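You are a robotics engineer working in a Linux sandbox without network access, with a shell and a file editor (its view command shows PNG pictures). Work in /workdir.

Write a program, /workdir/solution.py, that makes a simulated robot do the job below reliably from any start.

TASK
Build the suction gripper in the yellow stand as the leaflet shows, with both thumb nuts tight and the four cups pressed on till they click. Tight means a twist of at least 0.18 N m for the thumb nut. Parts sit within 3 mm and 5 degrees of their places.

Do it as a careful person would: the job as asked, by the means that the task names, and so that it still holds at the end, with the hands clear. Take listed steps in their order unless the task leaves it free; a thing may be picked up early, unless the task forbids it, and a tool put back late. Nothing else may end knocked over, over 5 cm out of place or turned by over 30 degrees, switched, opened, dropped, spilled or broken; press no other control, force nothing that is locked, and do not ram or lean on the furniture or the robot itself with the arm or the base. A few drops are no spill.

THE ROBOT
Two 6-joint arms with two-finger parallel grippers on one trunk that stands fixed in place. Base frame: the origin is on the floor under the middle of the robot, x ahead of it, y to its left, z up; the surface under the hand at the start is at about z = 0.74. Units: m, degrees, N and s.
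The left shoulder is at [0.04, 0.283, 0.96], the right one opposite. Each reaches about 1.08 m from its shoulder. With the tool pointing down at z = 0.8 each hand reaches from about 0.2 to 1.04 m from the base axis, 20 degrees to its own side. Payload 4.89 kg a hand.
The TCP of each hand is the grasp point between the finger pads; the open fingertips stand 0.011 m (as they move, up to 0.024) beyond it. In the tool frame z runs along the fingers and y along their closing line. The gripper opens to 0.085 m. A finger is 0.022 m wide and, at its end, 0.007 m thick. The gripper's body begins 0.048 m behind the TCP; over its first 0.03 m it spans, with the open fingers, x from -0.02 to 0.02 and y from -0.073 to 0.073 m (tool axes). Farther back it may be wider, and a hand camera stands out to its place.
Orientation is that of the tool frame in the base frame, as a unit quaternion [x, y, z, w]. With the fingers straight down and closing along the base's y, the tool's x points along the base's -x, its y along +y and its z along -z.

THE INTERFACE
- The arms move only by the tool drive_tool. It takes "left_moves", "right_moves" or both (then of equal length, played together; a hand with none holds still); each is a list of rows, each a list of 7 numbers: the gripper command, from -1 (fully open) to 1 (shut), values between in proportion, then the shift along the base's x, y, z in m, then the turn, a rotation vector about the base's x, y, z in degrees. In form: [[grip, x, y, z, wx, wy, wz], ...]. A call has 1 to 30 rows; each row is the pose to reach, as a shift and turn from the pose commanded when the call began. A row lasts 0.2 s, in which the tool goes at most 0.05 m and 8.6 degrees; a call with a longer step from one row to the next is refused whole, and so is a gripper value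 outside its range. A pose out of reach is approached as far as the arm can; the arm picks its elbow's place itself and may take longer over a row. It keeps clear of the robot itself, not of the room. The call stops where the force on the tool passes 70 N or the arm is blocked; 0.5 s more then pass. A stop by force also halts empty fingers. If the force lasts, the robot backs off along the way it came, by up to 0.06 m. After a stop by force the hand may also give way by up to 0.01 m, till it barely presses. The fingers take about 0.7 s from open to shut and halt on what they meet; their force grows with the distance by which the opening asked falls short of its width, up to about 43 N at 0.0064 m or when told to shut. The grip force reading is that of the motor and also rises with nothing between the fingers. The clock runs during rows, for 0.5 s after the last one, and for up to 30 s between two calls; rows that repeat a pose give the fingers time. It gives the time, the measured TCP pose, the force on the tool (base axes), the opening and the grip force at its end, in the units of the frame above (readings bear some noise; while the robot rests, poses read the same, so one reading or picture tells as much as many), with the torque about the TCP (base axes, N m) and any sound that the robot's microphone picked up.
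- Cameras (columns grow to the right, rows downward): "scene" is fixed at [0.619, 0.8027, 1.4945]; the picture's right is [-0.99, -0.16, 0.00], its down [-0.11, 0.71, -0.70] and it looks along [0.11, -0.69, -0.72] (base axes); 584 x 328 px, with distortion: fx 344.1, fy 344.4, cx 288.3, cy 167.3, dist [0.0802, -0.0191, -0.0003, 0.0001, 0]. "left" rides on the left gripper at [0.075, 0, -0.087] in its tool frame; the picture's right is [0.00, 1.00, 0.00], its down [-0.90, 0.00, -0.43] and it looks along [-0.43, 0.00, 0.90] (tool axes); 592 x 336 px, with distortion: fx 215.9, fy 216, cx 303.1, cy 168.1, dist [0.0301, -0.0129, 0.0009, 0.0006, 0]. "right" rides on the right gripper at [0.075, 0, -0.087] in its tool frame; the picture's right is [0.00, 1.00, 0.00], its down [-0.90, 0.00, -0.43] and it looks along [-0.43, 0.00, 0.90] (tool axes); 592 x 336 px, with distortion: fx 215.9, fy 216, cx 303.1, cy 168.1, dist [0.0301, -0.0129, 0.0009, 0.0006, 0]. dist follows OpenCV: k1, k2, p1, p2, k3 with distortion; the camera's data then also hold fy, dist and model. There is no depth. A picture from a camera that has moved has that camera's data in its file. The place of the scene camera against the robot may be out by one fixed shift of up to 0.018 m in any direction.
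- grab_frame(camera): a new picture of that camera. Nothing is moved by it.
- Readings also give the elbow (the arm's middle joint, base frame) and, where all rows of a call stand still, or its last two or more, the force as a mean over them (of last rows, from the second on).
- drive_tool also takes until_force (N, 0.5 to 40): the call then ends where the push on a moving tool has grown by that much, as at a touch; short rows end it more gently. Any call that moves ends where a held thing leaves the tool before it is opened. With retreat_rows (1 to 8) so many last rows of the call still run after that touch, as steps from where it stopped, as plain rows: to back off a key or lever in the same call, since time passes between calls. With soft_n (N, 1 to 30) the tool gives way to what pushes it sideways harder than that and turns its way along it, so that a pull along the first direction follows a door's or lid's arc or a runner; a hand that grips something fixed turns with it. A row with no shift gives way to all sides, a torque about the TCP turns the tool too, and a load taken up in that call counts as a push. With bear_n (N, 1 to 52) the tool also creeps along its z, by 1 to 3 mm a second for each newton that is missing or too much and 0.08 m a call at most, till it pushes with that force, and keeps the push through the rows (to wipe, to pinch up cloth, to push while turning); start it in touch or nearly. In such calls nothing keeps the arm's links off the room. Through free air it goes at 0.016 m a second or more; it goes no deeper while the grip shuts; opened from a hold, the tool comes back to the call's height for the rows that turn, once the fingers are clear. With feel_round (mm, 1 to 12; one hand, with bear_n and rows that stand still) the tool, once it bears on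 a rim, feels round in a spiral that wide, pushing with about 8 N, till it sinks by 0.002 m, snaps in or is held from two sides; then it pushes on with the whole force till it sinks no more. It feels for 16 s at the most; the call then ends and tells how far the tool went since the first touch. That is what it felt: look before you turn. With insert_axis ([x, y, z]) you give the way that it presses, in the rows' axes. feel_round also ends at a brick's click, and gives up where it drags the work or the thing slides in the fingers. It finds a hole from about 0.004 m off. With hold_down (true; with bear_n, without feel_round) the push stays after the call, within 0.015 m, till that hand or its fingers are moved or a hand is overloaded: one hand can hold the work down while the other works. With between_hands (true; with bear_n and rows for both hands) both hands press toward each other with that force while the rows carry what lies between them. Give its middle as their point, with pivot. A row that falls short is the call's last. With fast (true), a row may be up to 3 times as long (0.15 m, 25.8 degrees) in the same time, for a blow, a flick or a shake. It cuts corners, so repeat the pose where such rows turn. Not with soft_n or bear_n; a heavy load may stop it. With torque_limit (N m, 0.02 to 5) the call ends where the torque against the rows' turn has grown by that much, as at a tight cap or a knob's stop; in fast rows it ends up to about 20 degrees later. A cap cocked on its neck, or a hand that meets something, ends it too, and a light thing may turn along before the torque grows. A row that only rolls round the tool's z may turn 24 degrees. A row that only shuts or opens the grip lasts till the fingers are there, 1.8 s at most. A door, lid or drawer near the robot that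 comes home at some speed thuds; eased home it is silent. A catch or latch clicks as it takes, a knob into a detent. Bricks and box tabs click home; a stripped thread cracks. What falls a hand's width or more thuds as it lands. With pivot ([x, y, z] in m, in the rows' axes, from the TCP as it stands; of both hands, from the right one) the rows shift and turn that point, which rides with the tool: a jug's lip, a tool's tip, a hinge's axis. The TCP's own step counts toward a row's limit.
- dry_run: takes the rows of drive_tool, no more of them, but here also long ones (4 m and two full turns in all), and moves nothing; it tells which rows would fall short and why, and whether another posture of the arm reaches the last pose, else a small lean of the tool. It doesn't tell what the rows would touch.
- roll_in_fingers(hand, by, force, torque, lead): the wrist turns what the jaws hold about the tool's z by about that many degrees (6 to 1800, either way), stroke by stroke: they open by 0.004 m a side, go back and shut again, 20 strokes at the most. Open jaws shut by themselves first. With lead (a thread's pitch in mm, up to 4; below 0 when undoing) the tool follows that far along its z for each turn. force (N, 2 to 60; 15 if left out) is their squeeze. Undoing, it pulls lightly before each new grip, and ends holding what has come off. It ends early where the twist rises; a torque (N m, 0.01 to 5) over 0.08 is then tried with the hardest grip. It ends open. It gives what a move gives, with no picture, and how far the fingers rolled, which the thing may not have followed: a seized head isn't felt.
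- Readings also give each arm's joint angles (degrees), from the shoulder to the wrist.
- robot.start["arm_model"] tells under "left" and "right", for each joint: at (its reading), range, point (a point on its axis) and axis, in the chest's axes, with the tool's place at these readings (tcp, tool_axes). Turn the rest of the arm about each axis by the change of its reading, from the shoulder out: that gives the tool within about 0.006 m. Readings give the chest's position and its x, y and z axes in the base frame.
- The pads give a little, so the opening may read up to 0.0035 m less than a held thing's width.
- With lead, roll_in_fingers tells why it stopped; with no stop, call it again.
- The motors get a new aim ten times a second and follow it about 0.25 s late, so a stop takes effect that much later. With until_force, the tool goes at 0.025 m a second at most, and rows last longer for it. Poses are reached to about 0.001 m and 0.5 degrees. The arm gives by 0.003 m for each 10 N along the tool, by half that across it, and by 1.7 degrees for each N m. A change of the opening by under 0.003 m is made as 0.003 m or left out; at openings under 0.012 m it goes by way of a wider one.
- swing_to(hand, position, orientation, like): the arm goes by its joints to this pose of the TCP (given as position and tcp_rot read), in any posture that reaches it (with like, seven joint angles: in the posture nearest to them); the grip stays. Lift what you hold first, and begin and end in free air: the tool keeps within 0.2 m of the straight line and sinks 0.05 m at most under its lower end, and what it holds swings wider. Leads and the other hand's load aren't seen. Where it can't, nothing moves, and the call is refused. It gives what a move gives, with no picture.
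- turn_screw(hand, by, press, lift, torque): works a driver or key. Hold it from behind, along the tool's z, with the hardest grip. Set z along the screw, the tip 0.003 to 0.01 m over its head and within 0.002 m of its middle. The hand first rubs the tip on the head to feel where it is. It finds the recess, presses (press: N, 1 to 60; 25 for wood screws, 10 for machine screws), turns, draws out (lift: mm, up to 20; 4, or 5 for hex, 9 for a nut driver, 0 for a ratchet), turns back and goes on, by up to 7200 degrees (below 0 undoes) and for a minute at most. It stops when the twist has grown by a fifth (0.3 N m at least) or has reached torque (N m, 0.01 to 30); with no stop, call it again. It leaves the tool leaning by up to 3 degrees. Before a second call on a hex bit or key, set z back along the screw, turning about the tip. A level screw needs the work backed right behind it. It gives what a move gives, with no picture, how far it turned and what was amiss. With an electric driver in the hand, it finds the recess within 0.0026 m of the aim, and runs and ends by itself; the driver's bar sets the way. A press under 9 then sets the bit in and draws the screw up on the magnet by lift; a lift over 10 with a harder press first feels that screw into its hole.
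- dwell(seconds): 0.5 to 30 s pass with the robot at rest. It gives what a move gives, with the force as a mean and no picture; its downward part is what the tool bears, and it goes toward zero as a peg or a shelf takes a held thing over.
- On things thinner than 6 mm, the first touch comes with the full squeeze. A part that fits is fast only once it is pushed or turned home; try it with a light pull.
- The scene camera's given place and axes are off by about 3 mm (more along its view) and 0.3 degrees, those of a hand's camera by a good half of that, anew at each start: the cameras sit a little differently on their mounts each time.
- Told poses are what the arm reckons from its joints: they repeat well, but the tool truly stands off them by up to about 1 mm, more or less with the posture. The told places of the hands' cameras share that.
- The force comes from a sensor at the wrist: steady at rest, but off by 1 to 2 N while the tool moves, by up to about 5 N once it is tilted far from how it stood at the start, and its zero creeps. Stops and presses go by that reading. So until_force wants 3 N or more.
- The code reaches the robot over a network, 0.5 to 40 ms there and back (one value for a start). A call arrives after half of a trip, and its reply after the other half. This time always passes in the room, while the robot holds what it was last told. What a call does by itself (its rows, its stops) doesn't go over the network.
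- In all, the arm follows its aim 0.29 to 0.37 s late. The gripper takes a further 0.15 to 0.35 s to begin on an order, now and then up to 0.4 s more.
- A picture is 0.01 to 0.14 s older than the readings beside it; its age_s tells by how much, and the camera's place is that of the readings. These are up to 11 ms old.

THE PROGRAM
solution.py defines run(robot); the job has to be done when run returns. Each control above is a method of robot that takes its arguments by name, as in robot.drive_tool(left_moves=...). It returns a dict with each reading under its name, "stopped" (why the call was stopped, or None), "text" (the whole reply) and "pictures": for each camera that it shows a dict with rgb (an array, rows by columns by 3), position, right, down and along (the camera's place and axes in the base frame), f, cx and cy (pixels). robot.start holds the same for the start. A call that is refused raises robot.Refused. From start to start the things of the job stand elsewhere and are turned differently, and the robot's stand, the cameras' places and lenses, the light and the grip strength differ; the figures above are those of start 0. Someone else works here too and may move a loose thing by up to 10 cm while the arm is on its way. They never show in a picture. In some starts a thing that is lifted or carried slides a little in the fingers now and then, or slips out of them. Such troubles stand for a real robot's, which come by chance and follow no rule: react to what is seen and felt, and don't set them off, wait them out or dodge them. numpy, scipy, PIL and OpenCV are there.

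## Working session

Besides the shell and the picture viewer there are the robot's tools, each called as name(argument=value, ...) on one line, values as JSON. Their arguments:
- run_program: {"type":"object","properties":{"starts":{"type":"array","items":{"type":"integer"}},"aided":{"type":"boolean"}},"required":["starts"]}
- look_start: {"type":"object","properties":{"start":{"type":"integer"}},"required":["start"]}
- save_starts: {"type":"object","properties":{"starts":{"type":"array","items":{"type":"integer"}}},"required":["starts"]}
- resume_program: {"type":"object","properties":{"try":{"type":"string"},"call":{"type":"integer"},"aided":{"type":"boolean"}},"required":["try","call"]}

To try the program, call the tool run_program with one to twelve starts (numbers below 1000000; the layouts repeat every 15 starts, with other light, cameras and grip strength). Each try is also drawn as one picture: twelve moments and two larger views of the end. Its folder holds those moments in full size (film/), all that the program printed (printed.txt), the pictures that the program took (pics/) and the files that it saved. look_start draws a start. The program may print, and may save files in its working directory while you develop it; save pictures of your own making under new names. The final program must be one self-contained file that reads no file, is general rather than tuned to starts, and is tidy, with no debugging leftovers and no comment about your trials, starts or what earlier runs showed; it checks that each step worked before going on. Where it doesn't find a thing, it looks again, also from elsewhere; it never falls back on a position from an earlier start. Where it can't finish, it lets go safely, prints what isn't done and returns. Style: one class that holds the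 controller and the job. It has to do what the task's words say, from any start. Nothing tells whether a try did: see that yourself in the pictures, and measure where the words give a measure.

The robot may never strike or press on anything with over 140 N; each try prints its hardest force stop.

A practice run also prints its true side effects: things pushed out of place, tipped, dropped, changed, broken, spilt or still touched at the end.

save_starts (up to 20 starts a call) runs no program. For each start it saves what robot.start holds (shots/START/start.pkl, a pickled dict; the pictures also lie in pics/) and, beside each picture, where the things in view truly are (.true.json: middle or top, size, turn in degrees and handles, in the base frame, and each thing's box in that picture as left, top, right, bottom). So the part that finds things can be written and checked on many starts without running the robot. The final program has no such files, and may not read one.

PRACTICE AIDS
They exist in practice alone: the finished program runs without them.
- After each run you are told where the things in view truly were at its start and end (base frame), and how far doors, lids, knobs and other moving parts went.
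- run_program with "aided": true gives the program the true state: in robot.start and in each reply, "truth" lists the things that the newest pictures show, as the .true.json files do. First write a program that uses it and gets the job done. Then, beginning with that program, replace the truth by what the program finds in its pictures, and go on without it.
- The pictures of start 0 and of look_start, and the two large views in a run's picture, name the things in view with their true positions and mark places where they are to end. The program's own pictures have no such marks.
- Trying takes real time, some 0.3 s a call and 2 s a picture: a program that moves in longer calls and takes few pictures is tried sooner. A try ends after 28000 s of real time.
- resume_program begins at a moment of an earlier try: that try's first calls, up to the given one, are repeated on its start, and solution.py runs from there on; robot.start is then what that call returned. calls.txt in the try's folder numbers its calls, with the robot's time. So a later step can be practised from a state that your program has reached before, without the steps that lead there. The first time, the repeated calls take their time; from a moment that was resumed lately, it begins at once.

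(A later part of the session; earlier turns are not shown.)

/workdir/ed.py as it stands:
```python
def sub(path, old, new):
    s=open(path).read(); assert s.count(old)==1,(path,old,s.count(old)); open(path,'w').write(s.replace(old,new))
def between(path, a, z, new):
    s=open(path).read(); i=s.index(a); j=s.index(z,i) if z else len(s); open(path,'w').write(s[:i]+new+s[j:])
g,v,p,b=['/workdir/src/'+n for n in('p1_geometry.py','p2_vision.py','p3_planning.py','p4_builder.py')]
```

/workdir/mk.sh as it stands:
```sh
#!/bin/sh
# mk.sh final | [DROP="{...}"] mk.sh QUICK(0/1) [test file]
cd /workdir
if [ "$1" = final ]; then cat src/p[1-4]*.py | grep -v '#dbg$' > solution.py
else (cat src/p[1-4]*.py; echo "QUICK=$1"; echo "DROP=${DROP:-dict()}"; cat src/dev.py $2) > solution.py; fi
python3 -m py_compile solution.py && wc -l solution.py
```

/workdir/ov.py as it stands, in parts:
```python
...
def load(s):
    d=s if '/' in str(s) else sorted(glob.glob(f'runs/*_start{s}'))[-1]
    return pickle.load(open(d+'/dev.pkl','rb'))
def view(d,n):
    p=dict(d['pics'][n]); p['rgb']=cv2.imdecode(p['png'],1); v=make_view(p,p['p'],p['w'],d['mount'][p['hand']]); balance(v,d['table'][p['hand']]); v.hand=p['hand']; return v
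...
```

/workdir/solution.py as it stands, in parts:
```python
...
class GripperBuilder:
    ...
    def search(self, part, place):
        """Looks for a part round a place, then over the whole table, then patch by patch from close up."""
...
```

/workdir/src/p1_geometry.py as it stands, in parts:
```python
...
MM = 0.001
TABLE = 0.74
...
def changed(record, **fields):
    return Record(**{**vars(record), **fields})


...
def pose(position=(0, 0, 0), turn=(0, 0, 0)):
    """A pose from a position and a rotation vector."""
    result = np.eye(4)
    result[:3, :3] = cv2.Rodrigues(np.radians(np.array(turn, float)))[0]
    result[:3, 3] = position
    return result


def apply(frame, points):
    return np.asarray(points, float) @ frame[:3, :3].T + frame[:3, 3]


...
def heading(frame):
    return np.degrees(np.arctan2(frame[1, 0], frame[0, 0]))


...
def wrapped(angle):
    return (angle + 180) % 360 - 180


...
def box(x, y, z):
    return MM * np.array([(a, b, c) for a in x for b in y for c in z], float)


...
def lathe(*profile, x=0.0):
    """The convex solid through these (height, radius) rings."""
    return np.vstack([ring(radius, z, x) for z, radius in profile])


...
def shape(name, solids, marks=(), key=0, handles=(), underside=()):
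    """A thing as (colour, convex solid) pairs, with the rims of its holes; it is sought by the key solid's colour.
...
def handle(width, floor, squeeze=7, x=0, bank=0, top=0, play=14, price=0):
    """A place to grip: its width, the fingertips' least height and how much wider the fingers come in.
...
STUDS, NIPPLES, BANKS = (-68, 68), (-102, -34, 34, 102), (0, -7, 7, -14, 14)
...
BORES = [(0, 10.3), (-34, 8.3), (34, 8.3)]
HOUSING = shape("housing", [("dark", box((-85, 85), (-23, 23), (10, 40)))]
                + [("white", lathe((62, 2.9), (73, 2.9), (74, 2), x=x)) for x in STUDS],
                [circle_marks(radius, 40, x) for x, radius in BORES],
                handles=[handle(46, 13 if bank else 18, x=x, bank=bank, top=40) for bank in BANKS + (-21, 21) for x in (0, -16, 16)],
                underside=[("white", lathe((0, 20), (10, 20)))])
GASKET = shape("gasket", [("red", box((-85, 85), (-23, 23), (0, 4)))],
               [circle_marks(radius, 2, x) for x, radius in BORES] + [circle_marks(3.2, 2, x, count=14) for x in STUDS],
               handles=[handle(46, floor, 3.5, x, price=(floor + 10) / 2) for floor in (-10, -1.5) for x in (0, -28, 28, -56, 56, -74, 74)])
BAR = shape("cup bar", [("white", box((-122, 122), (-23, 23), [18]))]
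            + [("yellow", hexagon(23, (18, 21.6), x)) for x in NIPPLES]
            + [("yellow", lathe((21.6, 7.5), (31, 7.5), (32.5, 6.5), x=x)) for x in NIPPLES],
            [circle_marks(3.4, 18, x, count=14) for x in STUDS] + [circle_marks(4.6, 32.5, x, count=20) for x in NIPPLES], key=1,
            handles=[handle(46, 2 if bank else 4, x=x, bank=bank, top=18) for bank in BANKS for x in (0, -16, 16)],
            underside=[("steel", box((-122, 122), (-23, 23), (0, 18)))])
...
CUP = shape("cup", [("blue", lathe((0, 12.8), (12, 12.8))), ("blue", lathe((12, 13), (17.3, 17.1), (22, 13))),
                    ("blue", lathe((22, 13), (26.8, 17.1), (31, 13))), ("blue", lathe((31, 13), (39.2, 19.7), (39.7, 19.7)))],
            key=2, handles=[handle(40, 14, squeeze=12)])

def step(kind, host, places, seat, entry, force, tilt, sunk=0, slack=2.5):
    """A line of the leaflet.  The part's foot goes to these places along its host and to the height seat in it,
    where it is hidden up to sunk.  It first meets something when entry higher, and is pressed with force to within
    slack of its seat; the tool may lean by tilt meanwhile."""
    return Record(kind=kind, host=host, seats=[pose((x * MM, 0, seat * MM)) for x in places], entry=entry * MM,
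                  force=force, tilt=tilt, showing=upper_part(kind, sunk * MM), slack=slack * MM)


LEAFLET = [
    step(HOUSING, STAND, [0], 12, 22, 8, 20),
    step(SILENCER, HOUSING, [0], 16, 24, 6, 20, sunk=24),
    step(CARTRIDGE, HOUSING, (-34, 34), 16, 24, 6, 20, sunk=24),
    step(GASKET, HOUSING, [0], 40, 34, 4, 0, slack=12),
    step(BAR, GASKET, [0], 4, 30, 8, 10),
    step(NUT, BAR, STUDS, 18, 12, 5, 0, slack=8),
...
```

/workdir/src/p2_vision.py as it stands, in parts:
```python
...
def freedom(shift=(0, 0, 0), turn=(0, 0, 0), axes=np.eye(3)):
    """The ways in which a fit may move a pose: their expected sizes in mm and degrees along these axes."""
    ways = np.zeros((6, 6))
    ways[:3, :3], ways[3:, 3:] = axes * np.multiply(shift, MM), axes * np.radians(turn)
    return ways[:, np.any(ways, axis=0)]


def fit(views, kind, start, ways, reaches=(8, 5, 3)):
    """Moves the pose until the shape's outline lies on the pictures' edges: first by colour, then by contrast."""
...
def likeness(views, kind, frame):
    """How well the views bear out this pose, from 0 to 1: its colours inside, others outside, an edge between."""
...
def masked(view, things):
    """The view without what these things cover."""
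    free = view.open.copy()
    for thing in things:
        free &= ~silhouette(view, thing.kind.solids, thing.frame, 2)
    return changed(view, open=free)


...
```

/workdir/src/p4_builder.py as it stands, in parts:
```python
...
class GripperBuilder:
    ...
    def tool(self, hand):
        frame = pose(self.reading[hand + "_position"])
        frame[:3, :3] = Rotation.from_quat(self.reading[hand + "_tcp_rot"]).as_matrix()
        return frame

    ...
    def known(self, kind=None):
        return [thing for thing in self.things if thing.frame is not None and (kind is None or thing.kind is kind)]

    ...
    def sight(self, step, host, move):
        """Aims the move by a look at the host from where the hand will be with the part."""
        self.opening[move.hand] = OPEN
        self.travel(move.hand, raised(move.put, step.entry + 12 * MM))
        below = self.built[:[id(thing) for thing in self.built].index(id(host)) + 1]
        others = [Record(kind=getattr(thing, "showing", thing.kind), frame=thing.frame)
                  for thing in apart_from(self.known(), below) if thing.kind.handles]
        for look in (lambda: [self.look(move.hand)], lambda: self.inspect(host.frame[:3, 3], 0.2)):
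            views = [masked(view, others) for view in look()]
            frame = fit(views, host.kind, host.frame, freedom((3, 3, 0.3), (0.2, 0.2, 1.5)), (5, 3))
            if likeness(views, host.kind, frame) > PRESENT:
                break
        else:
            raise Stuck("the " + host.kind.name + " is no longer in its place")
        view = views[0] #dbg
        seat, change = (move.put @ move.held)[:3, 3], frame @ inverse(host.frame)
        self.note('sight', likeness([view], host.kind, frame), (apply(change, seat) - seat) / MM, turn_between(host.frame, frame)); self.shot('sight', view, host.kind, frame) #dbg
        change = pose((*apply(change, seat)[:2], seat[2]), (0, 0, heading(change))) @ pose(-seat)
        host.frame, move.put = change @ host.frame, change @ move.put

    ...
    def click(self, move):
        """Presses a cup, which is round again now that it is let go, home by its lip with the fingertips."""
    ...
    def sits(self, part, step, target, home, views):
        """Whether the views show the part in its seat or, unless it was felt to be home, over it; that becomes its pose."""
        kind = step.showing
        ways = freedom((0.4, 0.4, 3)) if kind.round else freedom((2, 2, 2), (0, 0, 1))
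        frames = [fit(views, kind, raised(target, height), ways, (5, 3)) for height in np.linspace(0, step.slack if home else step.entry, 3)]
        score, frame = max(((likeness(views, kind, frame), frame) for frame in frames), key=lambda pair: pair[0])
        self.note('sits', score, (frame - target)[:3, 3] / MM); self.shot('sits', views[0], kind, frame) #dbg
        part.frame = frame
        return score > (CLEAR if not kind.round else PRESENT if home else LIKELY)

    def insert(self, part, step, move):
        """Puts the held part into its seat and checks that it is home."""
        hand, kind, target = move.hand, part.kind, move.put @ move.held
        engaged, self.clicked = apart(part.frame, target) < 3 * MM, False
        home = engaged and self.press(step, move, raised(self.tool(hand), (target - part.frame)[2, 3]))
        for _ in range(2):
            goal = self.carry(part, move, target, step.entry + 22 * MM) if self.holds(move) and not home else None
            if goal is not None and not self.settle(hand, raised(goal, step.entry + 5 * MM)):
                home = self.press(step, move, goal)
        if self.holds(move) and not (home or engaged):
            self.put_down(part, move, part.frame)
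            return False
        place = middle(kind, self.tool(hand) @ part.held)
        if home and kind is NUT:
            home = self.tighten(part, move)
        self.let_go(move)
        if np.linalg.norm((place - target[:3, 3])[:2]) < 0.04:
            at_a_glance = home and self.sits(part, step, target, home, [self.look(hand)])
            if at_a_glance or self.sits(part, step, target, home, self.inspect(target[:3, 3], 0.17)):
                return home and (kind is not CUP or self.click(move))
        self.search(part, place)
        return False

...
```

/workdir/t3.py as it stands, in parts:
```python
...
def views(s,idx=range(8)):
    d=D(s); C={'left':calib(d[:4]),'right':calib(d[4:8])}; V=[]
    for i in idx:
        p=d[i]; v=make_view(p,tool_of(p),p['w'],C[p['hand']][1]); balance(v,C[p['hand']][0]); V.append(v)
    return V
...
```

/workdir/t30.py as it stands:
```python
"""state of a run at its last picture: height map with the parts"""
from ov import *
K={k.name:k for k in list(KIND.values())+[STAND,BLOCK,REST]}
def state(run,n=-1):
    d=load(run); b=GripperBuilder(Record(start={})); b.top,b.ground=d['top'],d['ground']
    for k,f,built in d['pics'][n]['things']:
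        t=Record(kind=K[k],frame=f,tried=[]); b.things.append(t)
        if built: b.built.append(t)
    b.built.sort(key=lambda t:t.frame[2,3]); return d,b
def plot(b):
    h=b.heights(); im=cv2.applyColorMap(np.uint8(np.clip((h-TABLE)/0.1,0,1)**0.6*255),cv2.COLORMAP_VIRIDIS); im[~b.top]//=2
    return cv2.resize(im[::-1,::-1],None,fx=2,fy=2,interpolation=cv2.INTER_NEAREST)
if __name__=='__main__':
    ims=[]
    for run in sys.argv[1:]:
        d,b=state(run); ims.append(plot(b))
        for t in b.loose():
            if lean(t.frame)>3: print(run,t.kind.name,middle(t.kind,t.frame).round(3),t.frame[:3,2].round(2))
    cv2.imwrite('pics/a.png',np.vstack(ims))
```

View /workdir/pics/a.png

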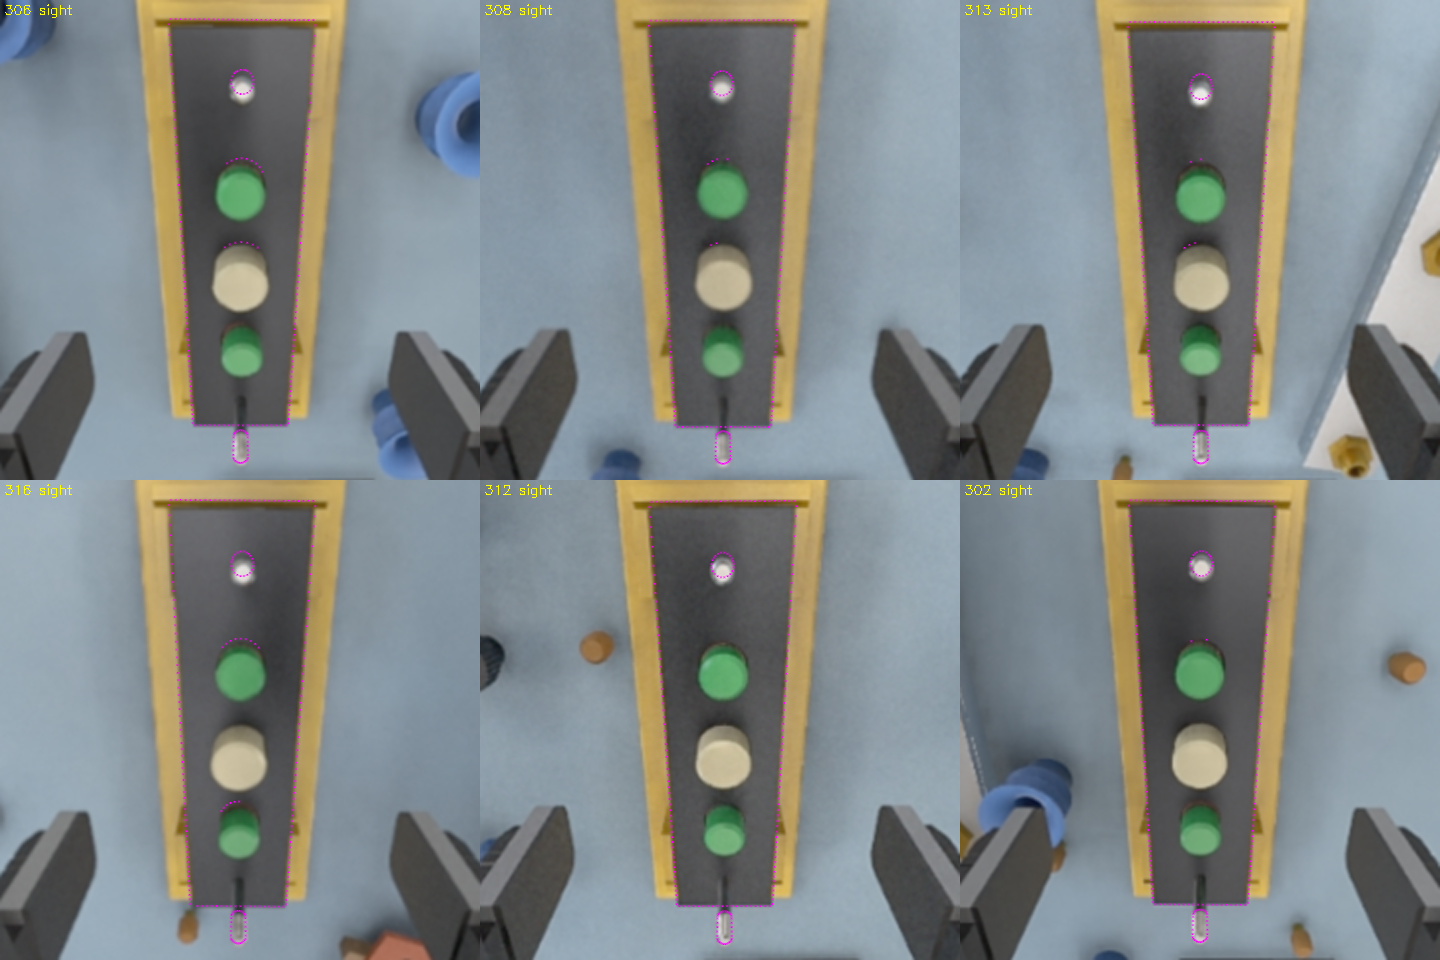

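```bash
cd /workdir && cat > t49.py <<'E'
from t30 import *
import pickle,os
from multiprocessing import Pool
STUDTIPS=shape("studs",[("white", lathe((62, 2.9), (73, 2.9), (74, 2), x=x)) for x in STUDS])
TIPS2=shape("studs",[("white", lathe((70, 2.9), (73, 2.9), (74, 2), x=x)) for x in STUDS])
ENDS=shape("ends",[("yellow",box((e*80,e*94),(-20,20),(34,41))) for e in(1,-1)])
def one(run):
    d=load(run); S=d['shots']
    try:
        i=next(i for i,x in enumerate(S) if x['kind']=='gasket' and x['tag']=='inhand')
        sh=next(x for x in S[:i][::-1] if x['tag']=='sight'); j=next(j for j,x in enumerate(S) if x['kind']=='gasket' and x['tag']=='sight')
    except StopIteration: return None
    sit=[x for x in S[:j] if x['kind']=='gasket' and x['tag']=='sits']
    if len(sit)!=1: return None
    sit=sit[0]; _,b=state(run,sh['n']); host=b.known(HOUSING)[0]
    show={s.kind.name:s.showing for s in LEAFLET}
    oth=[Record(kind=show[t.kind.name] if any(t is u for u in b.built) else t.kind,frame=t.frame) for t in b.known() if t.kind.handles and t is not host]
    v=masked(view(d,sh['n']),oth); W=freedom((3, 3, 0.3), (0.2, 0.2, 1.5))
    g=fit([view(d,sit['n'])],GASKET,pose((*sit['frame'][:2,3],TABLE+0.052),(0,0,heading(sit['frame']))),W,(5,3))
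    if likeness([view(d,sit['n'])],GASKET,g)<0.5: return None
    f0=fit([v],HOUSING,host.frame,W,(5,3))
    F=[f0, fit([v],STUDTIPS,f0,freedom((2,2,0),(0,0,0.2)),(3,)), fit([v],TIPS2,f0,freedom((2,2,0),(0,0,0.2)),(3,))]
    near=changed(ENDS,solids=[min(ENDS.solids,key=lambda s:np.linalg.norm(apply(f0,s.mean(0))-v.place))])
    F.append(fit([masked(v,[Record(kind=near,frame=host.frame)])],HOUSING,host.frame,W,(5,3)))
    F.append(fit([masked(v,[Record(kind=ENDS,frame=host.frame)])],HOUSING,host.frame,W,(5,3)))
    ax=v.tool[:3,:2]
    return run,np.array([[*((f[:3,3]-g[:3,3])*(1,1,0)@ax/MM),wrapped(2*(heading(f)-heading(g)))/2] for f in F])
R=[r for r in Pool(6).map(one,sorted(glob.glob('runs/028_*')+glob.glob('runs/039_*')+glob.glob('runs/047_*')+glob.glob('runs/035_*')+glob.glob('runs/03[0-4]_*'))) if r]
for r,a in R: print(r[5:],' | '.join('%5.1f %4.1f'%tuple(x[:2]) for x in a))
A=np.array([a for r,a in R]); print(A.mean(0).round(2)); print(A.std(0).round(2))
E
timeout 500 python3 t49.py
```

```text
028_start200  -0.0  0.1 |  -1.0 -0.0 |  -1.8 -0.7 |  -1.2  0.2 |  -0.6  0.2
028_start202   0.4 -0.0 |  -0.4 -0.2 |  -0.3 -0.1 |  -0.2 -0.0 |  -0.5 -0.0
028_start203  -0.1  0.1 |  -0.8 -0.2 |  -0.7  0.0 |  -0.9  0.1 |  -0.5  0.1
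028_start204   2.7 -0.1 |   1.4  0.1 |   1.5 -0.2 |   1.8 -0.1 |   1.6 -0.0
028_start205   0.2 -0.3 |  -0.7  0.2 |  -0.5  0.1 |  -0.3 -0.3 |  -0.4 -0.3
028_start206  -1.2  0.1 |  -1.1 -0.1 |  -0.9 -0.0 |  -1.0  0.1 |  -1.0  0.1
028_start207   0.8  0.4 |   0.2  0.3 |   0.2  0.2 |   0.4  0.4 |   0.2  0.4
030_start208   0.8 -0.4 |  -0.1 -0.3 |  -0.2 -0.3 |  -0.1 -0.3 |   0.1 -0.3
030_start209  -1.5  0.1 |  -1.5 -0.3 |  -1.4 -0.3 |  -1.5  0.2 |  -1.6  0.2
030_start210   1.4  0.1 |   0.3  0.0 |   0.4  0.4 |   0.4  0.1 |   0.8  0.1
030_start211  -0.1 -0.3 |  -1.6 -0.3 |  -1.6  0.1 |  -1.1 -0.3 |  -1.6 -0.3
030_start213   0.8 -0.1 |  -0.6 -0.1 |   0.9 -0.0 |  -0.3 -0.1 |  -0.5 -0.1
030_start214  -0.2  0.0 |  -1.2  0.1 |  -1.0  0.1 |  -1.1  0.1 |  -1.1  0.0
030_start215   0.5  0.1 |   0.8  0.2 |   1.0  0.3 |   0.8  0.1 |   0.8  0.1
034_start216   0.9  0.0 |   0.9  0.0 |   0.2 -0.1 |   0.9  0.0 |   0.9  0.0
034_start218  -0.4 -0.5 |   0.5 -0.6 |   0.4 -0.6 |   0.9 -0.5 |   0.6 -0.5
034_start219  -0.8  0.1 |  -1.1 -0.4 |  -1.1 -0.4 |  -1.2  0.1 |  -1.3  0.1
034_start220   0.3  0.7 |   0.1  0.9 |  -0.7  0.9 |   0.4  0.7 |  -0.1  0.7
034_start221   0.3 -0.5 |  -0.6 -0.5 |  -0.6 -0.5 |  -0.4 -0.5 |  -0.5 -0.5
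035_start222   0.9  0.4 |  -0.8  0.1 |  -0.6  0.2 |  -0.6  0.4 |  -0.6  0.4
035_start223   0.5  1.0 |  -0.5  1.0 |  -0.5  0.5 |  -0.2  1.0 |  -0.4  1.0
035_start224  -1.3  0.0 |  -1.0  0.1 |  -1.0  0.1 |  -1.2  0.0 |  -1.0  0.0
035_start225   1.8 -0.3 |   0.5 -0.4 |   0.4 -0.6 |   0.9 -0.3 |   0.5 -0.3
035_start226  -0.7 -0.0 |  -0.8 -0.4 |  -0.6  0.1 |  -1.0 -0.1 |  -0.8 -0.0
035_start227   0.1  0.2 |  -0.1  0.2 |  -0.0  0.1 |   0.1  0.2 |  -0.1  0.2
039_start300  -0.7 -0.2 |  -2.0 -0.1 |  -2.0 -0.1 |  -1.7 -0.2 |  -1.9 -0.2
039_start301  -0.4  0.0 |  -1.7  0.0 |  -1.8 -0.1 |  -1.8 -0.0 |  -1.7 -0.0
039_start302  -0.1  0.2 |  -0.8 -0.1 |  -0.7  0.0 |  -0.7  0.2 |  -0.7  0.2
039_start303  -0.4 -0.4 |  -1.3 -0.4 |  -1.2 -0.5 |  -1.4 -0.3 |  -0.9 -0.3
039_start304  -0.3  0.4 |  -1.1  0.4 |  -1.1  0.5 |  -1.0  0.4 |  -1.0  0.5
039_start305  -1.6  0.4 |  -1.2  0.4 |  -1.1  0.5 |  -1.5  0.4 |  -1.4  0.4
039_start306   2.0 -1.1 |   0.6 -1.0 |   0.6 -1.0 |   0.8 -1.1 |   0.7 -1.1
039_start307   0.2  0.2 |  -0.7 -0.1 |  -0.5  0.0 |  -0.5  0.2 |  -0.6  0.2
039_start308   2.2  0.7 |   1.2  0.6 |   1.3  0.6 |   1.2  0.7 |   1.5  0.7
039_start309  -1.0  0.2 |  -1.0 -0.0 |  -1.6 -0.4 |  -1.0  0.2 |  -0.9  0.1
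039_start310  -0.8 -0.0 |  -1.4  0.1 |  -1.6  0.2 |  -1.4 -0.1 |  -1.4 -0.1
039_start311   0.2 -0.7 |  -0.8 -1.0 |  -0.9 -1.0 |  -2.0 -0.7 |  -2.7 -0.7
047_start314   1.8  0.3 |   0.4  0.1 |   0.4  0.6 |   0.6  0.3 |   0.5  0.3
047_start315  -0.3 -0.0 |  -1.3  0.1 |  -1.3  0.2 |  -1.2 -0.1 |  -1.0 -0.1
047_start317   0.3  0.4 |  -0.1  0.2 |  -0.8  0.9 |  -0.1  0.4 |  -0.1  0.4
047_start318  -0.0 -0.3 |  -1.0 -0.4 |  -0.9 -0.5 |  -0.9 -0.3 |  -0.7 -0.3
047_start319   0.3  0.7 |  -1.5  0.4 |  -1.4  0.4 |  -1.1  0.7 |  -1.4  0.7
047_start320   0.7 -0.3 |  -0.5 -0.5 |  -0.6 -0.5 |  -0.3 -0.3 |  -0.4 -0.3
047_start321   1.1 -0.3 |   0.3 -0.3 |   0.4 -0.3 |   0.5 -0.3 |   0.5 -0.3
[[ 0.21  0.03  0.04]
 [-0.53 -0.05  0.04]
 [-0.54 -0.03  0.05]
 [-0.44  0.03  0.04]
 [-0.47  0.03  0.04]]
[[0.96 0.38 0.23]
 [0.82 0.4  0.24]
 [0.85 0.44 0.23]
 [0.91 0.38 0.24]
 [0.9  0.38 0.24]]
```

```bash
cd /workdir && python3 - <<'E'
from ed import *
sub(g,"handle(46, floor, 3.5, x, price=(floor + 10) / 2)","handle(46, floor, x=x, price=(floor + 10) / 2)")
sub(g,'''HOUSING = shape("housing", [("dark", box((-85, 85), (-23, 23), (10, 40)))]
                + [("white", lathe((62, 2.9), (73, 2.9), (74, 2), x=x)) for x in STUDS],
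''','''STUD_TIPS = [("white", lathe((62, 2.9), (73, 2.9), (74, 2), x=x)) for x in STUDS]
HOUSING = shape("housing", [("dark", box((-85, 85), (-23, 23), (10, 40))), *STUD_TIPS],
''')
sub(g,"sunk=0, slack=2.5):","sunk=0, slack=2.5, guide=None):")
sub(g,'''slack of its seat; the tool may lean by tilt meanwhile."""''','''slack of its seat; the tool may lean by tilt meanwhile.  A guide is the piece of the host that it is aimed at."""''')
sub(g,"slack=slack * MM)","slack=slack * MM, guide=guide)")
sub(g,"4, 0, slack=12),\n    step(BAR","4, 0, slack=12, guide=shape(\"studs\", STUD_TIPS)),\n    step(BAR")
sub(b,'''        view = views[0] #dbg
''','''        if step.guide:
            frame = fit(views, step.guide, frame, freedom((2, 2, 0), (0, 0, 0.2)), (3,))
        view = views[0] #dbg
''')
sub(b,'''        """Whether the views show the part in its seat or, unless it was felt to be home, over it; that becomes its pose."""
        kind = step.showing
''','''        """Whether the views show the part in its seat or straight over it; that becomes its pose.
        The height of a small part is hard to see, so one that was felt to be home is sought only there."""
        kind, highest = step.showing, step.slack if home and step.kind.round else step.entry
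''')
sub(b,"np.linspace(0, step.slack if home else step.entry, 3)","np.linspace(0, highest, 3)")
sub(b,'''                return home and (kind is not CUP or self.click(move))
''','''                home = home and (kind.round or (part.frame - target)[2, 3] < step.entry / 2)
                return home and (kind is not CUP or self.click(move))
''')
E
python3 res.py runs/047_start316 253 && DROP="{'stop':'thumb nut'}" ./mk.sh 0 tests/resume.py
```

```text
[] 259.7
1556 solution.py
```

resume_program(try="047_start316", call=143)

```text
start 316: the program ran to its end; ended at 314 s after 35 calls; force stops 0; side effects: none; picture: runs/048_start316/film.png
truly, at the start (base frame, m): ejector housing middle [0.916, 0.337, 0.777], turned 105.0 degrees; ejector cartridge middle [0.69, -0.36, 0.759], turned 7.0 degrees; ejector cartridge middle [0.895, -0.241, 0.764], turned -2.0 degrees; silencer middle [0.732, -0.133, 0.759], turned 72.0 degrees; gasket middle [0.766, 0.291, 0.756], turned -111.0 degrees; cup bar middle [0.668, 0.1, 0.756], turned -89.0 degrees; bronze strainer middle [0.88, 0.202, 0.75], turned -56.0 degrees; bronze strainer middle [0.867, 0.066, 0.758], turned -33.0 degrees; bronze strainer middle [0.934, -0.069, 0.75], turned 147.0 degrees; bronze strainer middle [0.987, -0.145, 0.75], turned 87.0 degrees; thumb nut middle [0.676, 0.302, 0.753], turned -131.0 degrees; thumb nut middle [0.996, 0.125, 0.753], turned 133.0 degrees; bellows cup middle [0.715, -0.289, 0.76], turned -24.0 degrees; bellows cup middle [0.68, -0.102, 0.76], turned -176.0 degrees; bellows cup middle [1.0, -0.051, 0.76], turned 98.0 degrees; bellows cup middle [0.675, -0.228, 0.76], turned 178.0 degrees
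truly, at the end (base frame, m): ejector housing middle [0.85, 0.06, 0.789], turned 90.0 degrees; gasket middle [0.85, 0.059, 0.794], turned -90.0 degrees; cup bar middle [0.85, 0.061, 0.812], turned -90.0 degrees; bronze strainer middle [0.88, 0.202, 0.75], turned -56.0 degrees; bronze strainer middle [0.85, 0.271, 0.75], turned -33.0 degrees; bronze strainer middle [0.934, -0.069, 0.75], turned 147.0 degrees; bronze strainer middle [0.987, -0.145, 0.75], turned 87.0 degrees; thumb nut middle [0.676, 0.302, 0.753], turned -131.0 degrees; thumb nut middle [0.996, 0.125, 0.753], turned 133.0 degrees; bellows cup middle [0.715, -0.289, 0.76], turned -24.0 degrees; bellows cup middle [0.68, -0.102, 0.76], turned -176.0 degrees; bellows cup middle [1.0, -0.051, 0.76], turned 98.0 degrees; bellows cup middle [0.675, -0.228, 0.76], turned 178.0 degrees; gasket rest middle [0.766, 0.291, 0.747], turned -111.0 degrees
Stopped: dev stop
Not done: 2 x thumb nut
Not done: 4 x strainer
Not done: 4 x cup
```

```bash
cd /workdir; grep -v found runs/048_start316/log.txt | sed 's/(-*[0-9.]* -*[0-9.]* -*[0-9.]*) / /; s/: it sank.*//' | cut -c1-130 | head -40
```

```text
  252 PLAN gasket final left 14.4 (0.766 0.290 0.774 69 0_0)>(0.849 0.060 0.812 90 0_0)
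  260 sight 0.50 [0.2 -0.3 0.3] [0.3 0.0 -0.2]
  263 hover 0.78 [0.4 1.0] 0.06
  268 grip 46.1 17.6 [-0.5 0.2 0.4]
  268 held 0.72 [0.1 0.1 0.4]
  271 in hand 0.79 [0.1 -0.1 -0.4] [-0.3 0.0 -0.1]
  278 pressed [0.6 -0.1 -0.5]  True
  280 sits 0.66 [0.5 -1.5 0.8]
  280 PLAN cup bar final left 19.0 (0.667 0.099 0.766 -89 0_0)>(0.850 0.060 0.822 -90 0_0)
  287 sight 0.70 [0.2 0.3 0.3] [-0.2 -0.0 -0.1]
  290 hover 0.71 [0.2 -0.2] 0.05
  295 grip 46.1 17.7 [-0.2 -0.6 -0.3]
  295 held 0.51 [1.3 0.1 -0.3]
  299 in hand 0.55 [0.1 0.5 -0.2] [0.1 -0.0 -0.4]
  307 pressed [0.4 0.3 -0.0]  True
  310 sits 0.69 [0.2 -0.6 -0.8]
```

```bash
cd /workdir && ./mk.sh final && awk 'length>125 {print FILENAME":"FNR": "length}' solution.py | wc -l; awk 'length>125 {print FNR": "$0}' solution.py | cut -c1-170; python3 -m pyflakes solution.py 2>&1 | head; python3 - <<'E'
import ast,re
s=open('/workdir/solution.py').read(); t=ast.parse(s)
names=[n.name for n in ast.walk(t) if isinstance(n,(ast.FunctionDef,ast.ClassDef))]+[x.id for n in t.body if isinstance(n,ast.Assign) for tt in n.targets for x in ast.walk(tt) if isinstance(x,ast.Name)]+[a.asname or a.name for n in t.body if isinstance(n,(ast.Import,ast.ImportFrom)) for a in n.names]
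print([n for n in names if len(re.findall(r'\b'+n+r'\b',s))<2])
print([k for k in ('note','shot','saw','quick','brief','dbg') if re.search(r'\b'+k+r'\b',s)])
E
```

```text
1463 solution.py
38
111:               np.vstack([box((-14, 14), (y + 19, y + 31), (z - 57, z - 45)), box((-14, 14), (y / 4 + 44, y / 4 + 60), (-93, -70))])]
128:     return Record(name=name, colours=colours[:len(solids)], solids=bodies[:len(solids)], key=key, all_colours=colours, bodies=bodies,
138:     stance = pose(MM * np.array([x, -side * width / 2, floor]), (bank, 0, 0)) @ pose(MM * np.array([0, side * across / 2, -floor]))
168:                 handles=[handle(46, 13 if bank else 18, x=x, bank=bank, top=40) for bank in BANKS + (-21, 21) for x in (0, -16, 16)],
172:                handles=[handle(46, floor, x=x, price=(floor + 10) / 2) for floor in (-10, -1.5) for x in (0, -28, 28, -56, 56, -74, 74)])
176:             [circle_marks(3.4, 18, x, count=14) for x in STUDS] + [circle_marks(4.6, 32.5, x, count=20) for x in NIPPLES], key=1,
180: CARTRIDGE = shape("cartridge", [("dull", lathe((0, 5), (2.8, 7.6), (24, 7.6))), ("green", lathe((24, 7.6), (37.2, 7.6), (38.2, 6.6)))],
184: STRAINER = shape("strainer", [("yellow", lathe((0, 2.4), (1, 3.4), (8.4, 3.4))), ("bronze", lathe((8.4, 5.9), (18.6, 5.9), (21.3, 3.2)))],
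187:                     ("blue", lathe((22, 13), (26.8, 17.1), (31, 13))), ("blue", lathe((31, 13), (39.2, 19.7), (39.7, 19.7)))],
235:     maps = cv2.initUndistortRectifyMap(matrix, np.array(picture.get("dist", [0] * 5), float), None, matrix, size, cv2.CV_32FC1)
311:     return changed(kind, colours=("steel", *kind.colours[1:]), solids=(kind.slab[upward], *kind.solids[1:]), marks=kind.marks[:0])
358:         inside = np.array([sample(colour_map(view, *names), lines) for names in (sorted(set(kind.colours)), [kind.colours[kind.key]])])
363:         look = np.dstack([rgb / (bright + 0.15), bright * (1.2 if "dark" in kind.colours or "white" in kind.colours else 0.3)])
406:             step = np.linalg.solve(rows.T @ (rows * trust[:, None]) + np.eye(len(step)), rows.T @ (trust * offsets) - amounts)
526:         fits.append(cv2.filter2D(shown, -1, np.float32(core / core.sum() - fringe / fringe.sum()), borderType=cv2.BORDER_CONSTANT))
605:         groups += [attitudes(kind, start) if fallen else [start] for start in peaks[:(4 if fallen else 8) if kind.round else 2]]
610:         showing = sorted(showing, key=lambda view: np.linalg.norm(view.place - spine[1]))[:3] if showing and (kind.round or fallen) else views
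612:         scores = [likeness(showing, kind, frame) * np.interp(lowest(kind, frame) - TABLE, (-18 * MM, -3 * MM), (0, 1)) for frame in frames]
665:     bulk = [box((64, 96), (-18, 18), (-117, -82)), box((30, 64), (-15, 15), (-117, -97)), box((-55, -30), (-30, 30), (-140, -90))]
693:     big = sorted(set(labels[-1]) | set(labels[:, 0]) | set(labels[:, -1]), key=lambda label: distance_from(labels == label)[cell_of(stand[:3, 3])])
699:         heights[distance_from((labels == label) | np.roll(labels == label, -14, axis=0) & (CELLS[..., 0] < 1)) < 38 * MM] = 0.3
764:     lifted, lowered = (np.r_[end[:2], min(end[2] + HOVER, over[2]), end[3:]] for end, over in ((first, states[0]), (last, states[-1])))
830:                for grip, floor, depth in grips for start in grip_frames(kind, frame, grip) for tilt in tilts for hand in SIDE)
870:     goals = [(goal, cost) for spot, cost in spots for goal in attitudes(kind, spot)[2:] if graspable(kind, goal, [grip], (-45, 45), room)]
902:     goals = [(spot @ pose(turn=(0, 0, yaw)) @ inverse(foot) @ frame, cost) for spot, cost in spots[:4] for yaw in range(0, 360, 90)]
920:         goals = [(spot @ pose(turn=(0, 0, yaw)) @ raised(leaning, -lowest(kind, leaning)), cost) for spot, cost in spots for yaw in (0, 180)]
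938:             if count > 1 and room[0][cells].min() > 0 and graspable(kind, level, standing_grips(kind, level), (0, -20, 20), room):
946:         grips = [handle(width / MM, share * height / MM, kind.handles[0].squeeze / MM, play=play, price=5 * share + (14 - play + abs(bank)) / 4)
987: OVERLOOK = {"left": [(0.715, 0.45, 0.953, 0, 0), (0.88, 0.45, 0.984, 0, 20), (0.86, 0.132, 0.987, -10, 22), (0.715, 0.15, 0.953, 0, 0)],
988:             "right": [(0.715, -0.3, 0.953, 0, 0), (0.88, -0.3, 0.984, 0, 20), (0.86, -0.062, 0.987, 10, 22), (0.715, -0.08, 0.953, 0, 0)]}
1032:             rows = [[grip, *(frame - here)[:3, 3].tolist(), *turn_between(here, frame).tolist()] for frame in frames[first:first + 22]]
1136:                 closer = self.inspect(place, 0.16 + part.kind.size[0] / 2, (-85, 0, 85) if fallen and not part.kind.round else (-50, 50))
1146:         if self.spot(part, self.inspect(place, 0.25), self.top & within(place, 0.18)) or self.spot(part, self.overlook(), self.top):
1165:         for kind, count in sorted([(BLOCK, 1)] + [(step.kind, len(step.seats)) for step in LEAFLET], key=lambda pair: pair[0].round):
1166:             frames = [frame for score, frame in self.find(views, kind, self.top) if score > (SURE if kind.round else LIKELY if kind.handles else PRESENT)]
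1174:                 if not (self.spot(part, close, within(stand.frame[:3, 3], 0.13), False) or self.spot(part, views, self.top, False)):
1252:             self.line(hand, raised(goal, 12 * MM), 5 * MM, until_force=3) or self.line(hand, raised(goal, -3 * MM), 1.5 * MM, until_force=3)
1265:             self.line(move.hand, shifted(self.tool(move.hand), (move.put - move.pick)[:3, 3] + 2 * MM * UP), 5 * MM, until_force=15)
python3.13: No module named pyflakes
['run', '__init__']
[]
```

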